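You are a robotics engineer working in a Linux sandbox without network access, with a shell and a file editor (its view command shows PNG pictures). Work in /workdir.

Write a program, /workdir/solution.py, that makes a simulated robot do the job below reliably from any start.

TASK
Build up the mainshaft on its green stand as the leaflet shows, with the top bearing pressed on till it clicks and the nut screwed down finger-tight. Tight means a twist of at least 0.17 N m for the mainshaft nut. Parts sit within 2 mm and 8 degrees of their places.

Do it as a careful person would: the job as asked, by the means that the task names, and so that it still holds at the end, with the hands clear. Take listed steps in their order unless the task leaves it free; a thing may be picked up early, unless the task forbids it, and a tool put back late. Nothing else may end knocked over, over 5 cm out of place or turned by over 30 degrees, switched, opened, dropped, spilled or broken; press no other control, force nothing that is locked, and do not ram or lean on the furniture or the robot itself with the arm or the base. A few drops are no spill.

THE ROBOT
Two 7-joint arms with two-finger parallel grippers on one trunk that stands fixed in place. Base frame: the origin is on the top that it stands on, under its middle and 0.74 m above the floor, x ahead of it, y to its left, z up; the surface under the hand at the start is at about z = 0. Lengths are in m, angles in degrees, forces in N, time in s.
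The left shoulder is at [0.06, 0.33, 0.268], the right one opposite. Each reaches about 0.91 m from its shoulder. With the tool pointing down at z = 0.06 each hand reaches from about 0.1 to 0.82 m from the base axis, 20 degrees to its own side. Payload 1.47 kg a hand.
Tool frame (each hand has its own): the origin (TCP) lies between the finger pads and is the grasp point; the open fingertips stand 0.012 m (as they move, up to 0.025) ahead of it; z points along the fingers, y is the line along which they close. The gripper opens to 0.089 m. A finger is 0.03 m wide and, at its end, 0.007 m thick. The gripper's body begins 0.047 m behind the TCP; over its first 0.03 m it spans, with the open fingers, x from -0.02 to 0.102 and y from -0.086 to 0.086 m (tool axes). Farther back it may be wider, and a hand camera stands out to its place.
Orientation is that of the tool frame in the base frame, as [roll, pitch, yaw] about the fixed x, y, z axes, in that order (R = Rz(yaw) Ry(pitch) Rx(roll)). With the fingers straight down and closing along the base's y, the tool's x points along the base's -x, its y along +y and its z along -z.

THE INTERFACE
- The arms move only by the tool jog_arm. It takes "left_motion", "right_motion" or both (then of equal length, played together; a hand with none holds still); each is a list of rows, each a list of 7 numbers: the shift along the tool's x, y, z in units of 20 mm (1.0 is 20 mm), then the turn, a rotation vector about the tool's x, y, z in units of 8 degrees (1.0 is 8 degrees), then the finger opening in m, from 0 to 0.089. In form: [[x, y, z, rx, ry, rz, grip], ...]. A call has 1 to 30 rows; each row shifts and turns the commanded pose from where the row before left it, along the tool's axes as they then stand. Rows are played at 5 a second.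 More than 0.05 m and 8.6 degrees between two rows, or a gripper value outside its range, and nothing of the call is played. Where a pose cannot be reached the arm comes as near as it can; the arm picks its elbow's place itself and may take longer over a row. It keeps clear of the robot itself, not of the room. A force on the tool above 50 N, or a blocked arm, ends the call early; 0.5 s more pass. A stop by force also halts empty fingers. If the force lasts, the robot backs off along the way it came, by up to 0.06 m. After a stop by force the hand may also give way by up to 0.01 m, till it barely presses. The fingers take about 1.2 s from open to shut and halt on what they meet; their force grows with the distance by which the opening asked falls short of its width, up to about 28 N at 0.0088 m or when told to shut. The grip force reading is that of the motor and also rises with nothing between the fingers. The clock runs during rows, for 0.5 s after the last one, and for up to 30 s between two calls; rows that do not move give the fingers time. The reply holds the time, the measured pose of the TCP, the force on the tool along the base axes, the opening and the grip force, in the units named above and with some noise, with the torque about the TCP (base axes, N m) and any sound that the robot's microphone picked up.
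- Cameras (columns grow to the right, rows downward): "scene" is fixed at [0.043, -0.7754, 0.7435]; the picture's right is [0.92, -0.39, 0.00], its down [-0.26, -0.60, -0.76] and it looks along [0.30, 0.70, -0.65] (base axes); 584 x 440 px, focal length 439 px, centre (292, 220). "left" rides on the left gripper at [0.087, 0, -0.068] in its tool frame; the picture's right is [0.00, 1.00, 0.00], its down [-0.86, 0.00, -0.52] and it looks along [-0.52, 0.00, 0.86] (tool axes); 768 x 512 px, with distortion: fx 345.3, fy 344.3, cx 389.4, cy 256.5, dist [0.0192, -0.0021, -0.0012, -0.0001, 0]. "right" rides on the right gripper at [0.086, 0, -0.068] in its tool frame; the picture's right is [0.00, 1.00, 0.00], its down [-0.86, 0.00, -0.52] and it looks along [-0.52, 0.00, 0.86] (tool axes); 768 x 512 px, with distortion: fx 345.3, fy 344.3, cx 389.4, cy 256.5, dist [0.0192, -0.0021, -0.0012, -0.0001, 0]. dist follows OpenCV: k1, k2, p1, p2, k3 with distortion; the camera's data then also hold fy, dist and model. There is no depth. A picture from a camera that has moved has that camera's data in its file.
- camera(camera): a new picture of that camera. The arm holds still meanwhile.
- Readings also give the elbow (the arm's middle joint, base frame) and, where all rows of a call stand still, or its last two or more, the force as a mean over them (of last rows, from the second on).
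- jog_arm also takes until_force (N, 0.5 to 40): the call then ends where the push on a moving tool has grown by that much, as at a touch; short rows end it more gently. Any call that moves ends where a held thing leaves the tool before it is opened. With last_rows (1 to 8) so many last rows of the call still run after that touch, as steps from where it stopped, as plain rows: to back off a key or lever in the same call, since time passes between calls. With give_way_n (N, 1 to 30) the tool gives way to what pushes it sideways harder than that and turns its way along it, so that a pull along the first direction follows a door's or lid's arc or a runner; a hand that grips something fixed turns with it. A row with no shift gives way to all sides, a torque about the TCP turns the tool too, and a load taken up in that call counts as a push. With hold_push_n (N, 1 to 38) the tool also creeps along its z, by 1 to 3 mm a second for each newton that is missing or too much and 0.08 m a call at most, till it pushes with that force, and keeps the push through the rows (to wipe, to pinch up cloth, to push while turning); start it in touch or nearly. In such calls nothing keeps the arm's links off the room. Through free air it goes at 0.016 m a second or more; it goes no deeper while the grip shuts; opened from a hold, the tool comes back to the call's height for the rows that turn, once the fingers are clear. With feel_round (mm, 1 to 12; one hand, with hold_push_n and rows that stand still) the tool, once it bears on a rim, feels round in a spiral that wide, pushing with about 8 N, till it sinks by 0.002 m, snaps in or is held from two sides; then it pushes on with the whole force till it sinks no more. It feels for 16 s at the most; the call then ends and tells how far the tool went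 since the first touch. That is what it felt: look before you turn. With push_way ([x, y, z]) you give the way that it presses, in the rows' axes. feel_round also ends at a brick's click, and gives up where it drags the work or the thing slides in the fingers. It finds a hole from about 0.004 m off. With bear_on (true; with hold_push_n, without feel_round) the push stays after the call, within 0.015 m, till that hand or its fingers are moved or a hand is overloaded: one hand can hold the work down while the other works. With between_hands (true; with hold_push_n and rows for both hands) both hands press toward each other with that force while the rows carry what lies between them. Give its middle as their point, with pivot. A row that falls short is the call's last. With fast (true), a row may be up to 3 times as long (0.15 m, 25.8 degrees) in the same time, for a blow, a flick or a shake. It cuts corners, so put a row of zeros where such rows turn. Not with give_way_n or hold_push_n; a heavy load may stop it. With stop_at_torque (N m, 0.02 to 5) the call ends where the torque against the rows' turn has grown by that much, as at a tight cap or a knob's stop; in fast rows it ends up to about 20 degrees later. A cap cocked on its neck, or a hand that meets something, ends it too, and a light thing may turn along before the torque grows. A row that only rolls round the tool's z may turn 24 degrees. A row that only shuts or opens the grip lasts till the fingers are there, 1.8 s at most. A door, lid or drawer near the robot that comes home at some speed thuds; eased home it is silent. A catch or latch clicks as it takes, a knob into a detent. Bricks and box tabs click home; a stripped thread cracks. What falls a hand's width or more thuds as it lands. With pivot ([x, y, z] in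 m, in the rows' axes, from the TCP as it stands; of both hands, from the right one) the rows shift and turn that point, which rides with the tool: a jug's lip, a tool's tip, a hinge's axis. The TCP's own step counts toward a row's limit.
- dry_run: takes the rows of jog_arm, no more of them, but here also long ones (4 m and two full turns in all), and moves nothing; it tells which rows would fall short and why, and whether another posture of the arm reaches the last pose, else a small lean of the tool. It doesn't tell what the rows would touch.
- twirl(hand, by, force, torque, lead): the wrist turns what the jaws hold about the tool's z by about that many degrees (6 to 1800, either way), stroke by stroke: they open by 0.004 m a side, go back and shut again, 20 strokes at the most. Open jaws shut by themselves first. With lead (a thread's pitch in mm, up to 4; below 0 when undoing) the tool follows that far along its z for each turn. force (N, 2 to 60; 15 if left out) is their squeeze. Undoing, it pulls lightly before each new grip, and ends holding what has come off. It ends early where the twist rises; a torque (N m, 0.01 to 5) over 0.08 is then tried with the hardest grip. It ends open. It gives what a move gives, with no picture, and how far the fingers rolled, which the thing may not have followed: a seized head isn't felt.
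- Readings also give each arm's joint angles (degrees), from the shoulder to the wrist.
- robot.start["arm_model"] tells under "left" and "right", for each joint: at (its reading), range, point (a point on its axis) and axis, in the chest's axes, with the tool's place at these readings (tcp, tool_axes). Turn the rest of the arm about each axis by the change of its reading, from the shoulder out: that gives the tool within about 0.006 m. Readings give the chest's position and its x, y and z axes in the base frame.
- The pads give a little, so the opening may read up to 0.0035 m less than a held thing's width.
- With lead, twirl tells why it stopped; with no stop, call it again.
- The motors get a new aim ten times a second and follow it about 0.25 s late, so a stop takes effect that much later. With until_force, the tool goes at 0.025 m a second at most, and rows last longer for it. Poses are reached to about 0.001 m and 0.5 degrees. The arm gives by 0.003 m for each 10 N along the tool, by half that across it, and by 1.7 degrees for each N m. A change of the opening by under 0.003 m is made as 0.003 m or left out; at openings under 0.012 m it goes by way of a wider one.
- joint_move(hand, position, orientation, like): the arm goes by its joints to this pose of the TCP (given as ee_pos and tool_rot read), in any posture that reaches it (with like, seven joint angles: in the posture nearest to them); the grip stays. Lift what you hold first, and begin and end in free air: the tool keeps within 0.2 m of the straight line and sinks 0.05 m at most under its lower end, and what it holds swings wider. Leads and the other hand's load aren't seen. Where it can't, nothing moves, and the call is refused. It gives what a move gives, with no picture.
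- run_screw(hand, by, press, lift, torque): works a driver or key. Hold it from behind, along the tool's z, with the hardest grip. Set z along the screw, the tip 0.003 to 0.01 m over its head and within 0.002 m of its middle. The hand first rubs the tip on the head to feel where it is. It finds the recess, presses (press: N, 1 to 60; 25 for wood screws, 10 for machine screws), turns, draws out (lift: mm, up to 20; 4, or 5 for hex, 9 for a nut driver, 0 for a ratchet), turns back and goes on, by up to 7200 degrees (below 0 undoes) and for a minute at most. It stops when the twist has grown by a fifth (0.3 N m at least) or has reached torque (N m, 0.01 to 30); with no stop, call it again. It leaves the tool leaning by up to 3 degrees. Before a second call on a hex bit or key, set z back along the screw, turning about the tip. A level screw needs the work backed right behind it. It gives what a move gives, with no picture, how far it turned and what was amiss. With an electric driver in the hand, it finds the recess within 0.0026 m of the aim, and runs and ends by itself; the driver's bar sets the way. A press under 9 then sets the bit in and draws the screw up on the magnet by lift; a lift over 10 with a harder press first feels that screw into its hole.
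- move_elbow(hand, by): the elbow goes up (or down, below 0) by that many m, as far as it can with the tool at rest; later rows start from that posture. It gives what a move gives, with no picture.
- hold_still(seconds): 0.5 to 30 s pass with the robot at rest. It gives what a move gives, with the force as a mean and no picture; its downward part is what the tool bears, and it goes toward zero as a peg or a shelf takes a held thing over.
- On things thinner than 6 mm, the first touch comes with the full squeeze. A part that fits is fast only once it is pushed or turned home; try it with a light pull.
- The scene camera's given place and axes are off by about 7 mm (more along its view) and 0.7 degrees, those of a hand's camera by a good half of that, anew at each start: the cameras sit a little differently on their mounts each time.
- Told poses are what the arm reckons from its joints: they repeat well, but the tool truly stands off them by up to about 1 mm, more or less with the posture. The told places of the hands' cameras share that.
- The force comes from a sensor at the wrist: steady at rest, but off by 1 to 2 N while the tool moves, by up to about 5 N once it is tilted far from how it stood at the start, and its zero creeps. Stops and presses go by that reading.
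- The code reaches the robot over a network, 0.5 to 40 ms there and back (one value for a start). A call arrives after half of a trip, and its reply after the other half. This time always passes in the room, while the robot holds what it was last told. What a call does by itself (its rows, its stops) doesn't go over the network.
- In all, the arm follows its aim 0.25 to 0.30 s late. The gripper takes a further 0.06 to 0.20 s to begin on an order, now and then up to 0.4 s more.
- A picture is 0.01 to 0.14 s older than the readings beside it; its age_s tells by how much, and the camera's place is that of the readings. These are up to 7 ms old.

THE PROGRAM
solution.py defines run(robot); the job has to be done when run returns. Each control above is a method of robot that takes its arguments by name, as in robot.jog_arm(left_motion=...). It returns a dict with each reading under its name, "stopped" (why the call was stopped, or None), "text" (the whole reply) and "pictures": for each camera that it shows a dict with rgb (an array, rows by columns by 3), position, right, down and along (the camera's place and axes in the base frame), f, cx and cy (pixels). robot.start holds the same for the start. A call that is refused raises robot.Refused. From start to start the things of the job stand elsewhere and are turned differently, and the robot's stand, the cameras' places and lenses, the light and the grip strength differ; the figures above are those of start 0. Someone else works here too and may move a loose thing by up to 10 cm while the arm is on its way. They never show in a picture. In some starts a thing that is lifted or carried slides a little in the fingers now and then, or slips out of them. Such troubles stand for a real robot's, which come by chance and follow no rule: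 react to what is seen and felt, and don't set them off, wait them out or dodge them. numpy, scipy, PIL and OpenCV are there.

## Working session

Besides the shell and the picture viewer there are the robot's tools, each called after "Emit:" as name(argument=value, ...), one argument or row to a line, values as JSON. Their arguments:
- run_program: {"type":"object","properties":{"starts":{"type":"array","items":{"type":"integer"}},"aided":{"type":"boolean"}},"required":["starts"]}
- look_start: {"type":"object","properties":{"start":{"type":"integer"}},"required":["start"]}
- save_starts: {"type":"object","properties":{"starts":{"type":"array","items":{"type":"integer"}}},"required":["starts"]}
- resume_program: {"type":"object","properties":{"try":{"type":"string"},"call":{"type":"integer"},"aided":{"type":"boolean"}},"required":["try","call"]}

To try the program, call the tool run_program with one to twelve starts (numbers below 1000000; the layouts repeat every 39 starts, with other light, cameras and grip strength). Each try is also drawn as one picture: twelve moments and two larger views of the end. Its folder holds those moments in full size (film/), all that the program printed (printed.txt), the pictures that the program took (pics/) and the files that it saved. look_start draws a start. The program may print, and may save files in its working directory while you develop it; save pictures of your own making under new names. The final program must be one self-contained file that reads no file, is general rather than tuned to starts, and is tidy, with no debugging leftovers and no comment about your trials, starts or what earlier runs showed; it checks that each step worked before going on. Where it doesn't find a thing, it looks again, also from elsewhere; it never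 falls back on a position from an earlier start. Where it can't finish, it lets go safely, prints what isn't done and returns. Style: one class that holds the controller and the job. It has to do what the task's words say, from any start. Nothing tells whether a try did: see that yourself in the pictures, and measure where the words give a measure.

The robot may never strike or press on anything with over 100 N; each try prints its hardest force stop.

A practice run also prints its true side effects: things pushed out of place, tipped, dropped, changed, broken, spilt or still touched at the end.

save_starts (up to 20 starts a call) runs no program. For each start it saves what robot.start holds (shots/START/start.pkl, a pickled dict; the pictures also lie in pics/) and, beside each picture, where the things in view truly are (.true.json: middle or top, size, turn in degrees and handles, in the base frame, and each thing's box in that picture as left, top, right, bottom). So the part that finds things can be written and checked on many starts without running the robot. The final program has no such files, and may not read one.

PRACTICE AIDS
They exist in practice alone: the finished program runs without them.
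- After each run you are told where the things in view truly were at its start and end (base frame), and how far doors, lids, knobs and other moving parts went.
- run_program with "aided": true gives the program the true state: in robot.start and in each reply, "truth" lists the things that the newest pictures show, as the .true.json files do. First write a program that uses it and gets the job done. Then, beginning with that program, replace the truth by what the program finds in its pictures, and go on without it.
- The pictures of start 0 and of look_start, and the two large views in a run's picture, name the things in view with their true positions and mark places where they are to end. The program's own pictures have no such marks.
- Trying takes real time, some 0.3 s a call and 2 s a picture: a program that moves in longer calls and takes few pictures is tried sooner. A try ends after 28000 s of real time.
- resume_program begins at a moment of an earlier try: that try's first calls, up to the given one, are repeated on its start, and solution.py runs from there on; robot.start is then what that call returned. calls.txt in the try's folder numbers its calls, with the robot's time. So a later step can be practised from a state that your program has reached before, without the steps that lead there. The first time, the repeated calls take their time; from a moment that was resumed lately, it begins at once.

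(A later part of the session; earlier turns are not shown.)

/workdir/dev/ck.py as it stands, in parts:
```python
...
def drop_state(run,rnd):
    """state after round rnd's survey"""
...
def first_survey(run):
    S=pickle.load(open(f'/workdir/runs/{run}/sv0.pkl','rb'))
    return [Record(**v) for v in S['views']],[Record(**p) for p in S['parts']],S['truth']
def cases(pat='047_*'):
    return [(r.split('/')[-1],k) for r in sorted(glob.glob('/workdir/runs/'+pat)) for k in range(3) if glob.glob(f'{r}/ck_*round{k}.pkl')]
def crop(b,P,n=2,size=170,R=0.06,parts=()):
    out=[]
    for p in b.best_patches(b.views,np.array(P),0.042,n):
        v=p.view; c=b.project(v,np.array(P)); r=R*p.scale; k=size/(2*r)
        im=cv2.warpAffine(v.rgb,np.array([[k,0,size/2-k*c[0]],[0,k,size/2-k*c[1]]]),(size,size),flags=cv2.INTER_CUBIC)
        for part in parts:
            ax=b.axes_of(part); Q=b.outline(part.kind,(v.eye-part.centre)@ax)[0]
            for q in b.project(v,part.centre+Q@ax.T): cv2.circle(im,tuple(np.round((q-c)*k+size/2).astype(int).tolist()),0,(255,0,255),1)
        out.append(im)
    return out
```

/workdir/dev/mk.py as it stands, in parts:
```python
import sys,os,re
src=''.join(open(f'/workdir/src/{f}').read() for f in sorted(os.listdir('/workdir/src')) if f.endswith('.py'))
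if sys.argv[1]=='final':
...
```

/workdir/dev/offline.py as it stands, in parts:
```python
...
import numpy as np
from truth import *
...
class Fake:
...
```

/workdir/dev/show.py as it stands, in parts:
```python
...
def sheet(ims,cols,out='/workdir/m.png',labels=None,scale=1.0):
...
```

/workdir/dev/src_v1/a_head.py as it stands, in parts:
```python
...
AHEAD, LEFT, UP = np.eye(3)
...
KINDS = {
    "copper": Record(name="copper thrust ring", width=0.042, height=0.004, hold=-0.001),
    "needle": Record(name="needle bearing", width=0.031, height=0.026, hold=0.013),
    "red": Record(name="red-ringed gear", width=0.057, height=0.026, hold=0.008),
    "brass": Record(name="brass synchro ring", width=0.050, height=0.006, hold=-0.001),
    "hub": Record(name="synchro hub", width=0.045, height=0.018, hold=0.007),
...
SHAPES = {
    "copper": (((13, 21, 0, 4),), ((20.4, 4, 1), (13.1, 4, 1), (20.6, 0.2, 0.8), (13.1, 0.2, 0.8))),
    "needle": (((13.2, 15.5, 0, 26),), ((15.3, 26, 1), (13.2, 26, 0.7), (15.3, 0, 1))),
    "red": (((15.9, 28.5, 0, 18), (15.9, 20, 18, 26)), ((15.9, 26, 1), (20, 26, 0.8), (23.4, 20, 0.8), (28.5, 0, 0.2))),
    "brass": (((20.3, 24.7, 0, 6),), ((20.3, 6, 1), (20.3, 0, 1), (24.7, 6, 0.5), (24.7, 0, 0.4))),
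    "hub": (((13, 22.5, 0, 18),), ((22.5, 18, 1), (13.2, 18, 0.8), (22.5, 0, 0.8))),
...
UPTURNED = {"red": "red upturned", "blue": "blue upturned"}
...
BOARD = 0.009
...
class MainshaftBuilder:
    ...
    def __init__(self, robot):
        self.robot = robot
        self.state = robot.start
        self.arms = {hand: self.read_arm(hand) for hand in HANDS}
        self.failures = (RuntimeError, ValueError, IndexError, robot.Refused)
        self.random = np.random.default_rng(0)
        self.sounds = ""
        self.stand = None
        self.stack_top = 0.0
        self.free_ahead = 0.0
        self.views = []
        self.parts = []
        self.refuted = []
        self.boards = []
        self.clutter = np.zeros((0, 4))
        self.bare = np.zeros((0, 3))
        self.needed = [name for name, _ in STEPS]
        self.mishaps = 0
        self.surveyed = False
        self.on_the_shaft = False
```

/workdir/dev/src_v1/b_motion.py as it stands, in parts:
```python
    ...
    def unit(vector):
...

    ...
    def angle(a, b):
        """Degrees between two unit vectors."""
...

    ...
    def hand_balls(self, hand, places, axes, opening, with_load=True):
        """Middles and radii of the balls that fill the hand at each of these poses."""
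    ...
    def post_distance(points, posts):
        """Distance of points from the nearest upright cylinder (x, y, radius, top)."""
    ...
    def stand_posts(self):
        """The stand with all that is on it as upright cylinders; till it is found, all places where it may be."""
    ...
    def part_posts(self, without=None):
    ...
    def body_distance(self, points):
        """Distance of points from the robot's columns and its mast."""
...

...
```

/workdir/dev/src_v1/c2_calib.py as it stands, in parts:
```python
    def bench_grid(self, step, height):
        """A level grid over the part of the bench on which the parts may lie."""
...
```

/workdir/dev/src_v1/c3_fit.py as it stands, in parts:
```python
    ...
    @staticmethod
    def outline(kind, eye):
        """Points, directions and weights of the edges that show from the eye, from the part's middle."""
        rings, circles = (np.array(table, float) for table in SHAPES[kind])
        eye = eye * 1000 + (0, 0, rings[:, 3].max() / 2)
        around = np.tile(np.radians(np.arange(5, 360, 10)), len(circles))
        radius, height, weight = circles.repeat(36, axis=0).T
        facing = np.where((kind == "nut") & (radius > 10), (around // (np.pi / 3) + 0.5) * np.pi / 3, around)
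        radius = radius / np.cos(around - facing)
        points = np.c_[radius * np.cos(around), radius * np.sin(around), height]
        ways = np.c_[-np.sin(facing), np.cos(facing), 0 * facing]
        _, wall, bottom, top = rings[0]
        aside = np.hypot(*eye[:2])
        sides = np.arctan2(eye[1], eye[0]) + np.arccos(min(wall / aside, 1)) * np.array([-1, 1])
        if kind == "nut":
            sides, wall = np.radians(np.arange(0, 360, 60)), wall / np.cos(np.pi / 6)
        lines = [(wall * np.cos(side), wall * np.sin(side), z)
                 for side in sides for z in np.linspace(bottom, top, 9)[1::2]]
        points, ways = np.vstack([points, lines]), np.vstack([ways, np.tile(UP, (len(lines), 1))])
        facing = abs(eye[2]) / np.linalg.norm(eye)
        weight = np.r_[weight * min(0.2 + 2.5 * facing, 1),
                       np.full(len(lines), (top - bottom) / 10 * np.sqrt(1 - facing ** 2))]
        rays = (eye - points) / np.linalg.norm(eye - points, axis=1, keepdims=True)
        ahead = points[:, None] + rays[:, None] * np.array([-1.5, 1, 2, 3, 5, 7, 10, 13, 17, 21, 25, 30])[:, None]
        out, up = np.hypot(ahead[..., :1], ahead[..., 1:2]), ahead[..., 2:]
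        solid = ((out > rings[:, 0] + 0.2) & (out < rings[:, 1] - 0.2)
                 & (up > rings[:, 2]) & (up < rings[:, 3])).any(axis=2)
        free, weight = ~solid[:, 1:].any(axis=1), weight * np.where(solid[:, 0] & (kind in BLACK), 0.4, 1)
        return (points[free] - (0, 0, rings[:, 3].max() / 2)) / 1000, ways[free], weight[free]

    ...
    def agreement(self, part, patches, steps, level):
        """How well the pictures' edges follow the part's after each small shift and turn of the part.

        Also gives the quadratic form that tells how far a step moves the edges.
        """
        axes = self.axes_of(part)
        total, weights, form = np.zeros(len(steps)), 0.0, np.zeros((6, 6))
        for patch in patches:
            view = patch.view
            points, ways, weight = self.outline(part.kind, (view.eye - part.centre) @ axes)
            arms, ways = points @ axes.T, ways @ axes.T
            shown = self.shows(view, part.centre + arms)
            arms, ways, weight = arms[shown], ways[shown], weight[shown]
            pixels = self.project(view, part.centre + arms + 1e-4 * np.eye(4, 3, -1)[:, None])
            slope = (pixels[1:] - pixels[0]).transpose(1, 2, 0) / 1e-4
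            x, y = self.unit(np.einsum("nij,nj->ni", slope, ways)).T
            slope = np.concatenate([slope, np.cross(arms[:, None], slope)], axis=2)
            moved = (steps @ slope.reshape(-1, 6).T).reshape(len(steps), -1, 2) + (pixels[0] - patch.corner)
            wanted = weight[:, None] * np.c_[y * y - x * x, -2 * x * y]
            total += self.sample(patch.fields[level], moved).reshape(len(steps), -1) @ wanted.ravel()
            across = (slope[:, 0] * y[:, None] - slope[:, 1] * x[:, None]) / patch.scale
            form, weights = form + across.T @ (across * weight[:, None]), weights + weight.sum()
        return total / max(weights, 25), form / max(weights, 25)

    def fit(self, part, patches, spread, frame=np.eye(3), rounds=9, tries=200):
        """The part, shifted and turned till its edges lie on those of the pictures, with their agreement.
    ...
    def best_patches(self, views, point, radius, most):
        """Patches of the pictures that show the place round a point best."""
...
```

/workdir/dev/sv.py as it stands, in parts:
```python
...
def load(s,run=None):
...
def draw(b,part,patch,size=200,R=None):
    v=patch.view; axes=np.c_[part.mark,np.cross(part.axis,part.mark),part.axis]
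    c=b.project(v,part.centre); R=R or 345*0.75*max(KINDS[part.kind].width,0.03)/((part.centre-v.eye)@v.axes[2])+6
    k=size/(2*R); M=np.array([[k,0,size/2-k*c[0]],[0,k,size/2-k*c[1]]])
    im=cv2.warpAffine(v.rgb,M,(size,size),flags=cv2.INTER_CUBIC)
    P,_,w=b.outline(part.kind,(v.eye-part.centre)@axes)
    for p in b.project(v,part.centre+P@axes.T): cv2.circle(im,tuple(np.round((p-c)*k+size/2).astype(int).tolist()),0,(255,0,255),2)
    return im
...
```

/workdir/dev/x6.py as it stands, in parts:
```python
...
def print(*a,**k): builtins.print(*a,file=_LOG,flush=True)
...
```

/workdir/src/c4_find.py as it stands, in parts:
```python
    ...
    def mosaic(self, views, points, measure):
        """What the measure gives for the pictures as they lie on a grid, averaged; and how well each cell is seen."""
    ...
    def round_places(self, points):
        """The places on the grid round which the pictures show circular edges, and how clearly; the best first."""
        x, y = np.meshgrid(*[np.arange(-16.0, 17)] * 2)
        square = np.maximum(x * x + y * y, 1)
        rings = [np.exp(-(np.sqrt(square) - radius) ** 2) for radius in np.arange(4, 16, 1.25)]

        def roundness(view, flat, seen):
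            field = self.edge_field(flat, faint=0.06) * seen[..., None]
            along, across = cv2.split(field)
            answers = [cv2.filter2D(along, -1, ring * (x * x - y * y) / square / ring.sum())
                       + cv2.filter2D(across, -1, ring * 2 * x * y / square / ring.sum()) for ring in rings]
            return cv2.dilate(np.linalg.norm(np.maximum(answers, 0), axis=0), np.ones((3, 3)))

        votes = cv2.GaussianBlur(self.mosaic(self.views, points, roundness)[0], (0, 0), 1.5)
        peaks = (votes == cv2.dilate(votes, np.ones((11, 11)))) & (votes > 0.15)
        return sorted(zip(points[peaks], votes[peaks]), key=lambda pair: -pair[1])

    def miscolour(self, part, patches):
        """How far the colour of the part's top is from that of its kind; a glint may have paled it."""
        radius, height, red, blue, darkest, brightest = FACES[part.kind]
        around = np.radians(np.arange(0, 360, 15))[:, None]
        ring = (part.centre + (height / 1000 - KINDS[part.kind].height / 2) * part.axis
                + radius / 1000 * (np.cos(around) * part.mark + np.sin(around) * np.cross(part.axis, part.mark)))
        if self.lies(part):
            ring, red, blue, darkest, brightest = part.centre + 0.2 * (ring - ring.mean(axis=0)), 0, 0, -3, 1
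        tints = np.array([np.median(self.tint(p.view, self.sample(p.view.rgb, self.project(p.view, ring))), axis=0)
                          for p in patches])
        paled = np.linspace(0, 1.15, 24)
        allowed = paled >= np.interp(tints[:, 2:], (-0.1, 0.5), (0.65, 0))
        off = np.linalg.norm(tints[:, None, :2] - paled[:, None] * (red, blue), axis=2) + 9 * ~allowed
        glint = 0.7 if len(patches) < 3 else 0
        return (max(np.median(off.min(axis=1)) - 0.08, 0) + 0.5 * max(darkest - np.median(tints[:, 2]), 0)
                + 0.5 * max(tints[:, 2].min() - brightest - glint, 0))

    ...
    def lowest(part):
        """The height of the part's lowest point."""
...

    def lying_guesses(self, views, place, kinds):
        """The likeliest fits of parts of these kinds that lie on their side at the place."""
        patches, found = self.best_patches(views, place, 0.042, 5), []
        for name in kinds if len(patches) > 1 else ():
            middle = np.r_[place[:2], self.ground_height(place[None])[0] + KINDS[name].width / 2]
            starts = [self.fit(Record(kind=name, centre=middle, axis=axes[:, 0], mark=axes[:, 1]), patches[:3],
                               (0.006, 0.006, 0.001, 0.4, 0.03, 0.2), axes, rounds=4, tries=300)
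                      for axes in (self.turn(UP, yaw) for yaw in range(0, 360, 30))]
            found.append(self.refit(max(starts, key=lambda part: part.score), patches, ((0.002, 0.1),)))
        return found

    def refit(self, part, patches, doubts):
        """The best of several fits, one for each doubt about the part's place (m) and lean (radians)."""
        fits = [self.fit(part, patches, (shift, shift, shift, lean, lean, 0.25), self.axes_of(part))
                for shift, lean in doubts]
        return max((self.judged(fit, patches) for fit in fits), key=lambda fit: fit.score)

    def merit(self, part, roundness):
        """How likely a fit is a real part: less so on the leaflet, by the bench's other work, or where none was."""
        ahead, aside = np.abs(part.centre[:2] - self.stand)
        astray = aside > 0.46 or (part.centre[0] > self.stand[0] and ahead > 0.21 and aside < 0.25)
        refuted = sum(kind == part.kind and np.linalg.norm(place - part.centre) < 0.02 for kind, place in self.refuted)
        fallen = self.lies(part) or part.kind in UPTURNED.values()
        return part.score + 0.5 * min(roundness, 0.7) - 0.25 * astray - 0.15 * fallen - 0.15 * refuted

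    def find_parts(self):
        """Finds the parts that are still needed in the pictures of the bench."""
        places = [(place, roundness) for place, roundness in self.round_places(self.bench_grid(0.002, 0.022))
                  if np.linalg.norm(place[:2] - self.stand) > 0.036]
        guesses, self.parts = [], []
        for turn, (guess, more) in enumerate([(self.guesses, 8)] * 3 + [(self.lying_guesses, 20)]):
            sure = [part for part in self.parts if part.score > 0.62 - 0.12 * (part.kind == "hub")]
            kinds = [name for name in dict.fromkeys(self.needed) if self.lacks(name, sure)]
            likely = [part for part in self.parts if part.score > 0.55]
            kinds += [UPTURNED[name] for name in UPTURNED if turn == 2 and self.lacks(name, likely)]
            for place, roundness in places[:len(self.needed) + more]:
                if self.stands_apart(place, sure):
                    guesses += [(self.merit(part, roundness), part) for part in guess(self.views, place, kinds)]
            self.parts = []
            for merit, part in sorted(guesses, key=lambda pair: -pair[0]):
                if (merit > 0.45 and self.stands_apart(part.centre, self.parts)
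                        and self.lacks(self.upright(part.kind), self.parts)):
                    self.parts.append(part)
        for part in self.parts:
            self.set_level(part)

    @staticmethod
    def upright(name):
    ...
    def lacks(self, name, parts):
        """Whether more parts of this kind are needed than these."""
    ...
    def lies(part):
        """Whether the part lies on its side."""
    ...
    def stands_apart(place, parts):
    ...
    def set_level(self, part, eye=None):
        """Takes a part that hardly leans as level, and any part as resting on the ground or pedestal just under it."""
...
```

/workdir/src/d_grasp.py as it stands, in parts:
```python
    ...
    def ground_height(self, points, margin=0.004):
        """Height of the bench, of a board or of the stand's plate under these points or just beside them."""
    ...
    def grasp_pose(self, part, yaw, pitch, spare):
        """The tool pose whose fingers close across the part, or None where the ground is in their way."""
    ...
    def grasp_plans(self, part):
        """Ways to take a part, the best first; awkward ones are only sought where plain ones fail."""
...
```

View /workdir/m.png

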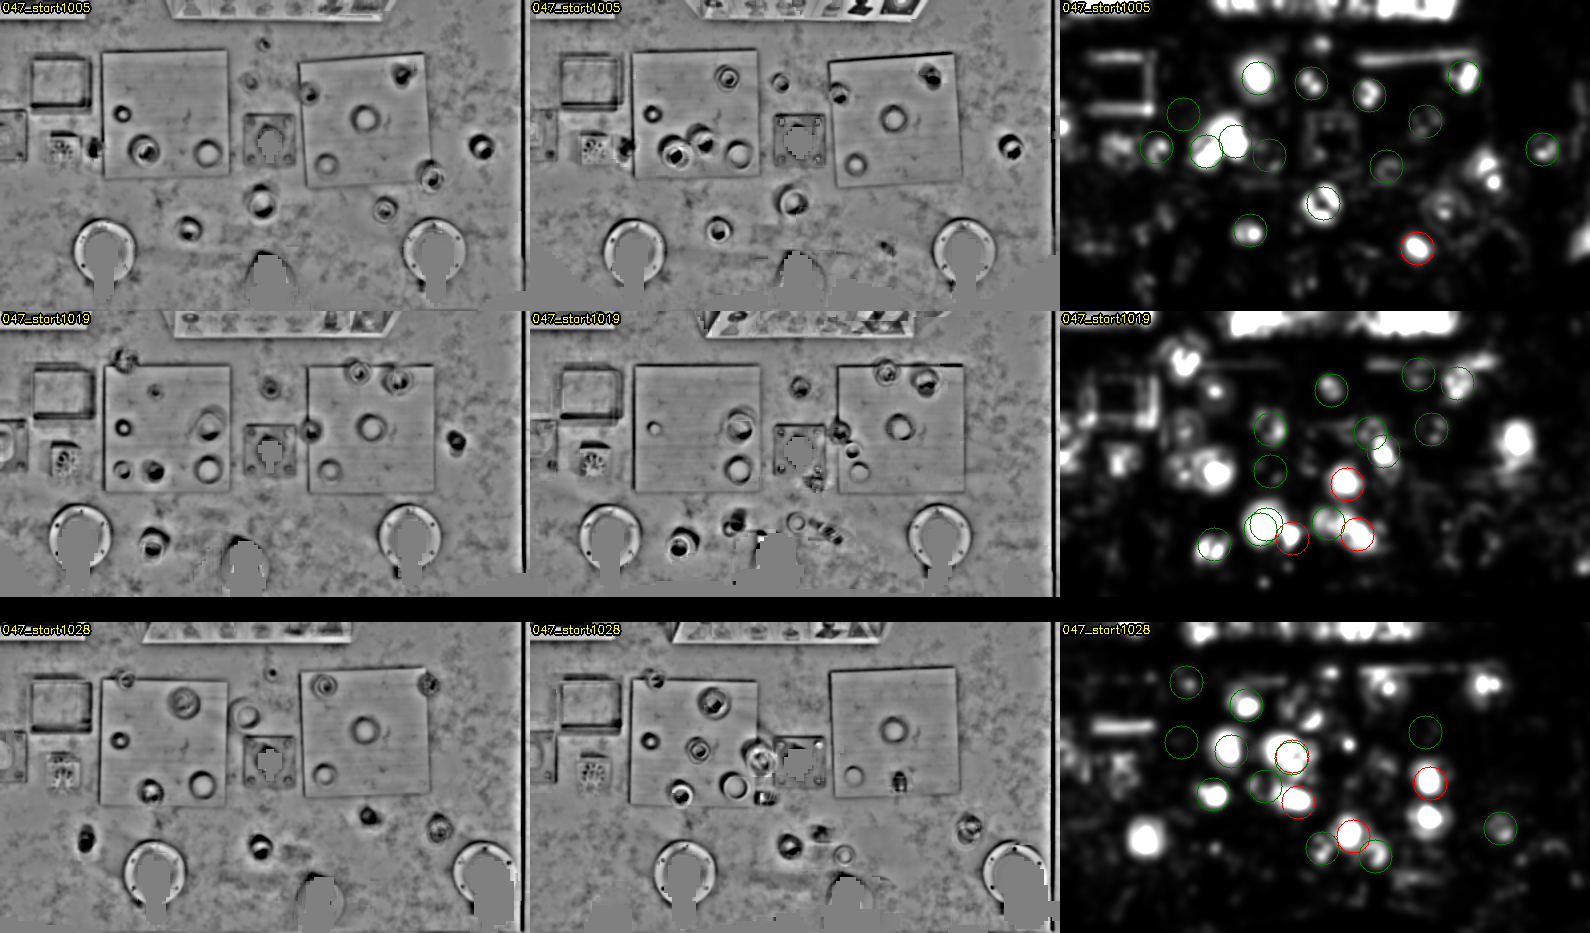

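```bash
cd /workdir; cat > /tmp/e.py <<'E'
import sys; sys.path.insert(0,'/workdir/dev')
from ck import *
from show import sheet
np.set_printoptions(suppress=True,precision=2,linewidth=200)
C=[(1001,0,'washer',(-40,-73.9)),(1005,1,'copper',(19.8,-59.8)),(1005,1,'washer',(58.8,33.2)),(1005,2,'needle',(15.8,-149.8)),(1010,1,'shift',(-110,-287)),(1014,1,'bearing',(21.4,58.6)),(1014,2,'hub',(47.4,-148.4)),(1023,0,'washer',(14.6,-41.8)),(1023,1,'needle',(-183,302)),(1028,1,'copper',(-187.8,-90.3)),(1028,2,'bearing',(12.2,49.7)),(1033,0,'copper',(21,-153)),(1033,1,'nut',(-30,-69)),(1033,2,'washer',(-4,71.9))]
def get(n,k,kind,rel):
    b=drop_state('047_start%d'%n,k); P=b.stand+np.array(rel)/1000
    return b,min([p for p in b.parts if p.kind==kind],key=lambda p:np.linalg.norm(p.centre[:2]-P))
if __name__=='__main__':
  ims=[];labs=[]
  for c in C:
    b,p=get(*c); ims+=crop(b,p.centre,1,210,0.08,[p]); labs.append('%d/%d %s'%c[:3])
    pl=b.grasp_plans(p); W=KINDS[p.kind].width
    poses=[b.grasp_pose(p,y,pi,0.007) for y in range(0,360,15) for pi in ((-50,-42,-58,0,15,-15) if b.lies(p) else (0,8,15,-15,-28,-40,-55,-48,-62,-70))]
    poses=list({(round(q.yaw)%360,q.pitch):q for q in poses if q}.values())
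    why={}
    for q in poses:
        way=b.unit(UP-q.axes[:,2]); r=[]
        balls,rad=b.hand_balls('left',q.place+np.array([0,.015,.04,.08])[:,None]*way,np.tile(q.axes,(4,1,1)),W+.007)
        for nm,g in (('stand',b.post_distance(balls,b.stand_posts())),('body',b.body_distance(balls)),('parts',b.post_distance(balls,b.part_posts(p))),('ground',np.where(rad>.01,balls[...,2]-BOARD,1))):
            gg=(g-rad).min(axis=0)
            if gg.min()<0.002: r.append(nm+('F' if gg.argmin()>=12 else 'B'))
        why['+'.join(r) or 'free']=why.get('+'.join(r) or 'free',0)+1
    print(c[:3],(p.centre*1000).round(),p.axis,'plans',len(pl),[(q.hand,round(q.yaw),q.pitch,q.spare,round(float(q.cost),1)) for q in pl[:1]],'poses',len(poses),why)
  sheet(ims,7,labels=labs)
E
python /tmp/e.py
```

```text
(1001, 0, 'washer') [192. -26.   6.] [0.03 0.32 0.95] plans 0 [] poses 5 {'standB': 5}
(1005, 1, 'copper') [301. -60.  11.] [0. 0. 1.] plans 0 [] poses 30 {'standF': 10, 'standB': 20}
(1005, 1, 'washer') [338.  33.   8.] [0.42 0.   0.91] plans 8 [('left', 180, 0, 0.018, 0.9)] poses 12 {'standB': 3, 'free': 7, 'standF': 1, 'groundB': 1}
(1005, 2, 'needle') [ 298. -151.   25.] [ 0.56 -0.83  0.01] plans 0 [] poses 12 {'partsF': 9, 'standB+partsF': 3}
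(1010, 1, 'shift') [ 169. -287.   30.] [ 0.73 -0.68  0.  ] plans 15 [('right', 317, -42, 0.018, 2.3)] poses 12 {'free': 7, 'bodyF': 5}
(1014, 1, 'bearing') [300.  59.  16.] [-0.07  0.41  0.91] plans 0 [] poses 106 {'partsF+groundF': 9, 'partsF': 32, 'partsF+groundB': 2, 'standB+partsF': 33, 'partsB+groundB': 5, 'bodyB+partsB+groundB': 2, 'standF+partsF': 21, 'standF': 2}
(1014, 2, 'hub') [ 328. -149.   32.] [ 0.99 -0.16  0.  ] plans 0 [] poses 12 {'partsF': 12}
(1023, 0, 'washer') [ 245. -394.   11.] [0. 0. 1.] plans 0 [] poses 25 {'standB': 21, 'standF': 4}
(1023, 1, 'needle') [ 45. -49.  16.] [0.79 0.62 0.01] plans 0 [] poses 12 {'bodyF': 12}
(1028, 1, 'copper') [93. 10.  2.] [0. 0. 1.] plans 0 [] poses 24 {'bodyB': 8, 'bodyF': 6, 'bodyF+partsF': 6, 'bodyB+partsF': 4}
(1028, 2, 'bearing') [293. 148.  23.] [-0.17 -0.27  0.95] plans 0 [] poses 206 {'standB+partsF': 58, 'standF+partsF': 14, 'standB': 100, 'standF': 13, 'partsF': 4, 'standB+bodyB': 2, 'standF+bodyB': 1, 'standF+bodyB+partsF': 3, 'standF+bodyB+partsB+groundF': 1, 'standF+bodyB+partsB': 2, 'standF+bodyB+partsB+groundB': 1, 'standF+partsB': 1, 'standF+partsB+groundB': 2, 'standF+groundB': 1, 'standB+partsB': 1, 'standB+partsB+groundB': 1, 'standF+partsB+groundF': 1}
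(1033, 0, 'copper') [ 250. -204.   11.] [0. 0. 1.] plans 19 [('right', 150, 0, 0.018, 0.9)] poses 24 {'partsF': 14, 'free': 10}
(1033, 1, 'nut') [ 199. -121.   11.] [-0.    0.4   0.92] plans 1 [('left', 283, -62, 0.007, 10.0)] poses 28 {'standF': 6, 'standB': 16, 'standF+partsB+groundF': 1, 'standF+groundF': 1, 'standF+partsB+groundB': 1, 'free': 3}
(1033, 2, 'washer') [225.  20.   7.] [-0.02 -0.36  0.93] plans 0 [] poses 5 {'standB': 5}
```

View /workdir/m.png

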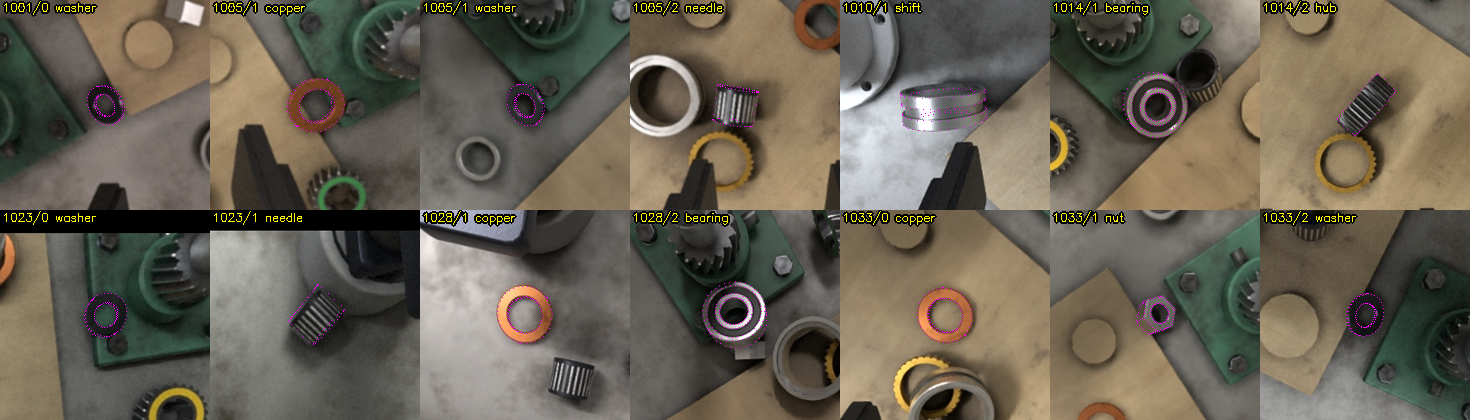

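```bash
cd /workdir; p(){ grep -B$3 "RESULT $1 $2" runs/047_start$1/log.txt | cut -c1-165; echo; }; p 1033 "0 copper" 16 | tail -12; p 1005 "1 washer" 14; p 1010 "1 shift" 6; p 1010 "2 washer" 9; p 1019 "0 washer" 9;  p 1033 "1 nut" 5; p 1033 "0 yellow" 3
```

```text
  #22 sight copper [ 250.  -204.5    9.5] tilt 2 score 1.01
  touch 10.8 r 251.3 -204.5 44.5 TOUCH F [-0.5, 0.1, 1.0] 0.0 w 0.0595 0.0 
plan right 180 0 0.018 0.89 [ 33. -43.  -0. 172.  -0.  51.  33.]
  #23 sight copper [ 250.1 -204.5    9.4] tilt 1 score 1.05
  #24 sight copper [ 250.1 -204.7    9.6] tilt 1 score 1.03
  touch 10.6 r 250.8 -204.4 44.3 TOUCH F [-1.0, 0.1, 1.2] -0.01 w 0.0595 0.4 
plan right 180 0 0.018 0.89 [ 33. -43.  -0. 172.  -0.  51.  33.]
  #25 sight copper [ 251.4 -204.7   11.7] tilt 1 score 1.03
  #26 sight copper [ 250.  -204.3    9.5] tilt 2 score 1.01
  touch 10.7 r 251.1 -204.3 44.4 TOUCH F [-0.2, -0.3, 1.4] 0.0 w 0.0595 0.5 
RESULT 1033 0 copper rel [  21.  -153.1   11. ] tilt 0: FAILED RuntimeError('the copper thrust ring could not be picked up')

  #29 sight washer [338.9  37.5   6.6] tilt 26 score 0.82
  #30 sight washer [337.4  38.2   6.1] tilt 28 score 0.83
plan left 195 -15 0.018 1.39 [ 42.   8.  -1. 127.   9.  56.  49.]
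  #31 sight washer [338.4  37.7   5.7] tilt 27 score 0.71
  #32 sight washer [338.9  38.1   6. ] tilt 28 score 0.79
  closed l 351.8 39.5 32.7  F [0.3, -0.1, 3.8] -0.02 w 0.0196 1.4 
The grip on the lock washer did not hold.
plan left 180 -15 0.018 1.4 [ 41.   5.  -1. 131.  13.  53.  31.]
  #33 sight washer [340.8  35.5   5.6] tilt 27 score 0.74
plan left 195 -15 0.018 1.44 [ 42.   8.  -1. 127.   9.  56.  49.]
  #34 sight washer [340.9  35.3   5.4] tilt 27 score 0.75
  #35 sight washer [340.8  35.5   5.6] tilt 27 score 0.73
  closed l 354.4 36.7 32.0  F [0.1, 0.2, 3.9] -0.04 w 0.0187 1.0 
The grip on the lock washer did not hold.
RESULT 1005 1 washer rel [58.8 33.2  7. ] tilt 157: FAILED RuntimeError('the lock washer could not be picked up')

survey 16 views 466.6 {'left': (True, array([-2.7,  2.2,  2.7,  1.4, -2.8, -2.8])), 'right': (True, array([ 0.5, -0.6,  1.2,  6.9, -0.7, -8.7]))} 2 boards
  green 446 -193 16 t0 0.96; copper 124 -6 2 t0 0.89; brass 325 -205 20 t0 0.88; bearing 406 -376 7 t0 0.87; red 107 -90 13 t0 0.85; brass 241 121 20 t0 0.81; washer
no way True right [ -18.  -23.   -2.  162.   15.   80. -164.]
no way True right [  28.  -35.  -51.  163.   -4.   78. -143.]
no way True right [ -54.   -0.   30.  150.   16.   87. -171.]
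no way True right [ -96.   -1.   73.  150.   17.   87. -172.]
RESULT 1010 1 shift rel [-110. -287.   30.] tilt 90: FAILED RuntimeError('no way was found to the shift sleeve')

plan left 120 0 0.018 0.78 [ 68. -16.   0. 156.   0.  40.   8.]
  #45 sight washer [182.7  29.    1.9] tilt 1 score 0.94
  #46 sight washer [182.7  28.8   2.8] tilt 1 score 0.93
  touch -2.6 l 182.2 29.3 23.0 TOUCH F [0.8, -0.2, 0.4] -0.02 w 0.0492 0.1 
  closed l 182.1 29.7 25.5  F [-0.2, 0.0, -0.3] -0.02 w 0.0308 28.2 
  #47 held washer [279.2   1.1 261.5] tilt 1 score 0.90
     held [ 0.2  0.  24. ] -> [-0.  -0.  24.4] pitch -0.1 -> -1.0
  STOP 814.5 stopped in row 2 (left hand): the held thing left the tool; the commanded pose is now the measured one
   ['heard: thud'] 814.5
RESULT 1010 2 washer rel [-97.  29.   2.] tilt 180: FAILED RuntimeError('the lock washer slipped out of the fingers')

  #10 sight washer [146.  -55.6  -0.2] tilt 6 score 0.77
plan right 225 0 0.007 2.76 [ 72. -25.   0. 163.   0.  42.  27.]
  #11 sight washer [146.8 -55.    0.6] tilt 4 score 0.81
  #12 sight washer [146.4 -55.5   0.1] tilt 3 score 0.81
  touch -0.9 r 147.1 -54.2 24.7 TOUCH F [0.6, 0.0, 0.7] 0.0 w 0.0381 0.0 
  closed r 147.0 -54.4 25.5  F [0.3, 0.0, 0.3] 0.0 w 0.0301 28.4 
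  #13 held washer [231.8 -49.9 262. ] tilt 1 score 0.74
     held [-0.3  0.  24. ] -> [-0.7 -0.  23.6] pitch -0.0 -> -0.6
  STOP 328.2 stopped (right hand): the held thing left the tool; the commanded pose is now the measured one
RESULT 1019 0 washer rel [-85.2  -5.5   2. ] tilt 180: FAILED RuntimeError('the lock washer slipped out of the fingers')

  put down pitch -0 l 347.1 -209.9 38.8 TOUCH F [-0.1, 0.0, -2.1] 0.0 w 0.0564 27.6 
RESULT 1033 1 red rel [-115.    76.9   13. ] tilt 0: ok 0
plan left 283.143173626507 -62 0.007 10.01 [  49.   59.   45.   60.  -28.  112. -170.]
  #46 sight nut [ 198.5 -119.7   11.9] tilt 24 score 0.85
  #47 sight nut [ 198.7 -119.8   11.5] tilt 24 score 0.88
RESULT 1033 1 nut rel [-30.  -69.1  11. ] tilt 155: FAILED RuntimeError('no way was found to the mainshaft nut')

  blue 56 -242 12 t0 1.06; copper 250 -204 11 t0 1.04; bearing 240 -444 7 t0 0.96; washer 284 237 19 t0 0.94; green 408 -297 14 t21 0.91; brass 193 70 20 t0 0.84; sp
plan left 90 -15 0.018 1.55 [ 86.   1.  -2. 137.  14.  41. -15.]
  #8 sight yellow [  70.2 -100.5   14.2] tilt 16 score -0.52
RESULT 1033 0 yellow rel [-159.   -53.1   24. ] tilt 90: FAILED RuntimeError('the yellow-ringed gear is not where it was seen')
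```

```bash
cd /workdir; cat > dev/ed.py <<'E'
def sub(f,a,b):
    f='/workdir/src/'+f+'.py'; s=open(f).read(); assert s.count(a)==1,(f,a,s.count(a)); open(f,'w').write(s.replace(a,b))
def between(f,a,b,new):
    f='/workdir/src/'+f+'.py'; s=open(f).read(); i=s.index(a); j=s.index(b,i); open(f,'w').write(s[:i]+new+s[j:])
E
python - <<'E'
import sys; sys.path.insert(0,'dev')
from ed import *
sub('a_head','''        self.refuted = []
''','''        self.refuted = []
        self.marks = np.zeros((0, 3))
        self.first_look = None
''')
sub('c3_fit','''    def outline(kind, eye):
        """Points, directions and weights of the edges that show from the eye, from the part's middle."""
        rings, circles = (np.array(table, float) for table in SHAPES[kind])
''','''    def outline(kind, eye, lying):
        """Points, directions and weights of the edges that show from the eye, from the part's middle."""
        rings, circles = (np.array(table, float) for table in SHAPES[kind])
        if lying:
            circles = np.array([(radius, height, 1) for radius in rings[0, :2] for height in rings[0, 2:]])
''')
sub('c3_fit','(view.eye - part.centre) @ axes)','(view.eye - part.centre) @ axes, self.lies(part))')
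sub('c4_find','''    def miscolour(self''','''    def changed_places(self):
        """The places where something shows that was not there at the first look, and how clearly; the best first."""
        def detail(_, flat, seen):
            shade, seen = np.log(flat.mean(axis=2, dtype=np.float32) + 12), seen.astype(np.float32)
            around = cv2.GaussianBlur(shade * seen, (0, 0), 7) / (cv2.GaussianBlur(seen, (0, 0), 7) + 1e-4)
            return cv2.GaussianBlur(shade, (0, 0), 1) - around

        if self.first_look is None:
            points = self.bench_grid(0.002, 0)
            points[..., 2] = self.ground_height(points, 0)
            self.first_look = (points, *self.mosaic(self.views, points, detail))
            return []
        points, before, seen_before = self.first_look
        (now, seen), window = self.mosaic(self.views, points, detail), np.ones((3, 3))
        change = np.maximum(np.maximum(now - cv2.dilate(before, window), cv2.erode(before, window) - now), 0)
        change = 10 * np.minimum(cv2.GaussianBlur(change * (np.minimum(seen, seen_before) > 0.02), (0, 0), 4),
                                 cv2.GaussianBlur(np.abs(now), (0, 0), 4))
        return self.peaks(points, change * np.where(self.astray(points), 0.2, 1))

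    def peaks(self, points, votes):
        """The places off the shaft at which the votes peak, with these votes; the best first."""
        peaks = ((votes == cv2.dilate(votes, np.ones((11, 11)))) & (votes > 0.15)
                 & (np.linalg.norm(points[..., :2] - self.stand, axis=-1) > 0.036))
        return sorted(zip(points[peaks], votes[peaks]), key=lambda pair: -pair[1])

    def astray(self, points):
        """Which of the points lie on the leaflet or by the bench's other work."""
        ahead, aside = points[..., 0] - self.stand[0], np.abs(points[..., 1] - self.stand[1])
        return (aside > 0.46) | ((ahead > 0.21) & (aside < 0.25))

    def miscolour(self''')
sub('c4_find','''        votes = cv2.GaussianBlur(self.mosaic(self.views, points, roundness)[0], (0, 0), 1.5)
        peaks = (votes == cv2.dilate(votes, np.ones((11, 11)))) & (votes > 0.15)
        return sorted(zip(points[peaks], votes[peaks]), key=lambda pair: -pair[1])
''','''        return self.peaks(points, cv2.GaussianBlur(self.mosaic(self.views, points, roundness)[0], (0, 0), 1.5))
''')
between('c4_find','    def lying_guesses','    def refit','''    def fallen_guesses(self, views, place, kinds):
        """The likeliest fits of parts of these kinds that lean or lie on their side at the place."""
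        patches, found = self.best_patches(views, np.r_[place[:2], place[2] + 0.015], 0.042, 5), []
        for name in kinds if len(patches) > 1 else ():
            for lean, doubt, step in ((20, 0.15, 60), (45, 0.15, 45), (90, 0.03, 30)):
                starts = []
                for yaw in range(0, 360, step):
                    level = self.turn(UP, yaw)
                    part = Record(kind=name, centre=place, axis=self.turn(level[:, 1], lean) @ UP, mark=level[:, 1])
                    part.centre = place + (place[2] - self.lowest(part)) * UP
                    spread = (0.006, 0.006, 0.001 + doubt / 50, 0.4 if lean == 90 else 0.2, doubt, 0.2)
                    starts.append(self.fit(part, patches[:3], spread, level, rounds=4, tries=200))
                found.append(self.refit(max(starts, key=lambda part: part.score), patches, ((0.002, 0.1),)))
        return found

''')
between('c4_find','    def merit','            self.parts = []\n            for merit','''    def merit(self, part, votes):
        """How likely a fit is a real part: less so astray, on a mark that was always there, or where none was."""
        marked = (np.linalg.norm((self.marks - part.centre)[:, :2], axis=1) < 0.01).any()
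        refuted = sum(kind == part.kind and np.linalg.norm(place - part.centre) < 0.02 for kind, place in self.refuted)
        fallen = self.lies(part) or part.kind in UPTURNED.values()
        return (part.score + 0.5 * min(votes, 0.7) - 0.25 * self.astray(part.centre) - 0.25 * marked
                - 0.15 * fallen - 0.15 * refuted)

    def find_parts(self):
        """Finds the parts that are still needed in the pictures of the bench."""
        first, rounds = self.first_look is None, self.round_places(self.bench_grid(0.002, 0.022))
        searches = [(self.guesses, rounds[:len(self.needed) + 8])] * 3
        searches.append((self.fallen_guesses, self.changed_places()[:len(self.needed) + 8]))
        guesses, self.parts = [], []
        for turn, (guess, places) in enumerate(searches):
            sure = [part for part in self.parts if part.score > 0.62 - 0.12 * (part.kind == "hub")]
            kinds = [name for name in dict.fromkeys(self.needed) if self.lacks(name, sure)]
            likely = [part for part in self.parts if part.score > 0.55]
            kinds += [UPTURNED[name] for name in UPTURNED if turn >= 2 and self.lacks(name, likely)]
            for place, votes in places:
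                if self.stands_apart(place, sure):
                    guesses += [(self.merit(part, votes), part) for part in guess(self.views, place, kinds)]
''')
sub('c4_find','''        for part in self.parts:
            self.set_level(part)
''','''        self.dbg = guesses  # DEBUG
        for part in self.parts:
            self.set_level(part)
        if first:
            self.marks = np.array([place for place, votes in rounds[:60] if self.stands_apart(place, self.parts)])
''')
E
sed -i 's/Q=b.outline(part.kind,(v.eye-part.centre)@ax)\[0\]/Q=b.outline(part.kind,(v.eye-part.centre)@ax,b.lies(part))[0]/' dev/ck.py
sed -i 's/b.outline(part.kind,(v.eye-part.centre)@axes)/b.outline(part.kind,(v.eye-part.centre)@axes,b.lies(part))/' dev/sv.py
cat >> dev/ck.py <<'E'
def prime(b,run):
    """first_look and marks from the run's first survey"""
    V,P,_=first_survey(run); views,top=b.views,b.stack_top
    b.views=V; b.first_look=None; b.changed_places()
    b.marks=np.array([p for p,v in b.round_places(b.bench_grid(0.002,0.022))[:60] if b.stands_apart(p,P)])
    b.views=views
E
cat > /tmp/f.py <<'E'
import sys; sys.path.insert(0,'/workdir/dev')
from ck import *
from multiprocessing import Pool
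cv2.setNumThreads(1)
def one(c):
    run,k=c; b=drop_state(run,k); old=b.parts; prime(b,run); t0=time.time(); b.find_parts(); out=[]
    hit=lambda P,t: any(b.upright(p.kind)==t[0] and np.linalg.norm((p.centre-t[1])[:2])<0.008 for p in P)
    for t in b.truth:
        if not hit(b.parts,t) or not hit(old,t):
            g=[(m,p) for m,p in b.dbg if b.upright(p.kind)==t[0] and np.linalg.norm((p.centre-t[1])[:2])<0.008]
            g=max(g,key=lambda x:x[0]) if g else None
            out.append('%s %s t%.0f%s%s'%('+' if hit(b.parts,t) else '-' if not hit(old,t) else '--',t[0],t[2],' m%.2f s%.2f t%.0f'%(g[0],g[1].score,b.angle(g[1].axis,UP)) if g else '',''))
    ph=['%s@%s m%.2f t%.0f'%(p.kind,([t[0] for t in b.truth if np.linalg.norm((p.centre-t[1])[:2])<0.025] or [(p.centre*1000).round()])[0],[m for m,q in b.dbg if q is p][0],b.angle(p.axis,UP)) for p in b.parts if not any(hit([p],t) for t in b.truth)]
    pickle.dump([vars(p) for p in b.parts],open('/tmp/parts_%s_%d.pkl'%c,'wb'))
    return '%s/%d %.0fs %s  PH %s'%(run[-4:],k,time.time()-t0,'; '.join(out),'; '.join(ph))
if __name__=='__main__':
    with Pool(2) as P:
        for r in P.imap(one,cases(sys.argv[1] if len(sys.argv)>1 else '047_*')): print(r,flush=True)
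E
OMP_NUM_THREADS=1 python /tmp/f.py
```

```text
1001/0 20s + yellow t90 m0.61 s0.41 t89  PH 
1001/1 24s - yellow t90 m0.59 s0.39 t89  PH yellow@[230. 454.  25.] m0.76 t78
1001/2 24s   PH brass@[ 289. -172.   20.] m1.35 t0; blue@[ 171. -194.   22.] m1.32 t0; bearing@[113. -91.   7.] m1.31 t0; green@[300. -67.  16.] m1.28 t0; copper@[192. 122.   8.] m1.27 t18; brass@[178. 186.  18.] m1.15 t15; red@[387. 206.  22.] m1.13 t0; spacer@[156. 326.  15.] m1.06 t0; needle@[420.   8.  13.] m1.01 t0; needle@[219. 200.  20.] m0.99 t9; shift@[274. 170.  21.] m0.98 t0; nut@[ 76. -37.   6.] m0.96 t0; hub@[ 398. -220.   18.] m0.94 t0; washer@[192. -26.   6.] m0.72 t19; yellow@[59. 41. 24.] m0.53 t90
1005/0 15s - nut t90  PH 
1005/1 15s + nut t90 m0.56 s0.21 t36  PH 
1005/2 19s + nut t90 m0.66 s0.46 t88  PH 
1010/0 11s   PH 
1010/1 18s -- shift t90 m0.51 s0.16 t28  PH shift@[554. 411.  32.] m0.57 t58
1010/2 23s - blue t180 m1.00 s0.80 t2  PH red upturned@blue m1.05 t0; blue@[539. 458.  28.] m0.56 t50
1014/0 34s + red t8 m1.08 s0.73 t10; + needle t160 m0.96 s0.61 t20  PH 
1014/1 24s   PH 
1014/2 15s - needle t160  PH needle@[ 557. -275.   19.] m0.50 t32
1019/0 16s + yellow t90 m0.75 s0.55 t90  PH 
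1019/1 25s - needle t90 m0.68 s0.48 t91; + yellow t90 m0.78 s0.58 t89; - washer t180 m0.79 s0.44 t8; - nut t90  PH washer@[403. 239.  33.] m0.89 t93; needle@[ 197. -166.   30.] m0.78 t15; nut@needle m0.60 t50
1019/2 33s + needle t90 m0.67 s0.32 t20; - brass t0 m0.94 s0.59 t1; -- needle t8 m0.91 s0.56 t8; + washer t180 m0.92 s0.57 t0; + nut t90 m0.76 s0.81 t82  PH needle@[ 188. -166.   22.] m0.75 t0; brass@[ 277. -252.   16.] m0.55 t10
1023/0 20s - copper t1; - shift t165  PH copper@[274. -62.  17.] m0.60 t18; shift@[515.  63.  30.] m0.49 t49
1023/1 23s - copper t3  PH copper@[ 395. -642.   20.] m0.63 t65
1023/2 35s - copper t3 m0.43 s0.08 t28; + brass t90 m0.88 s0.68 t90; + needle t90 m0.69 s0.34 t31; + spacer t136 m0.90 s0.55 t45  PH copper@[ 400. -626.   30.] m0.76 t97
1028/0 24s - nut t90 m0.42 s0.47 t90  PH nut@[530. 353.  13.] m0.62 t51
1028/1 25s + green t90 m0.79 s0.59 t91; - nut t90  PH nut@[349. 133.  10.] m0.57 t19
1028/2 30s - needle t90 m0.70 s0.35 t15; + green t90 m0.67 s0.47 t90; - nut t90 m0.75 s0.55 t90  PH washer@[460.   0.  25.] m0.81 t79; nut@[541. 552.  13.] m0.78 t42; needle@[321. 398.  13.] m0.78 t0
1033/0 14s - brass t0  PH brass@[ 190. -170.   15.] m0.81 t14
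1033/1 20s + yellow t90 m0.70 s0.35 t23; - bearing t57  PH bearing@[  73. -255.   24.] m0.63 t59
1033/2 32s - brass t90; + yellow t90 m0.61 s0.41 t90; + bearing t57 m0.88 s0.53 t58  PH brass@[399. 399.  24.] m0.59 t69
```

```bash
cd /workdir; cat > /tmp/g.py <<'E'
import sys; sys.path.insert(0,'/workdir/dev')
from ck import *
from show import sheet
ims=[];labs=[];seen=[]
for run,k in cases():
    b=drop_state(run,k); P=[Record(**p) for p in pickle.load(open('/tmp/parts_%s_%d.pkl'%(run,k),'rb'))]
    if not b.truth: continue
    for p in P:
        T=[t for t in b.truth if b.upright(p.kind)==t[0] and np.linalg.norm((p.centre-t[1])[:2])<0.008]
        if (not T and p.score>0.3) or (T and 40<T[0][2]<140):
            c=crop(b,p.centre,1,150,0.05,parts=[p]); ims+=c or [np.zeros((150,150,3))]; labs.append('%s/%d %s %s\ns%.2f t%.0f'%(run[-4:],k,p.kind,'' if T else 'PH',p.score,b.angle(p.axis,UP)))
sheet(ims,10,labels=labs); print(len(ims))
E
python /tmp/g.py
```

```text
40
```

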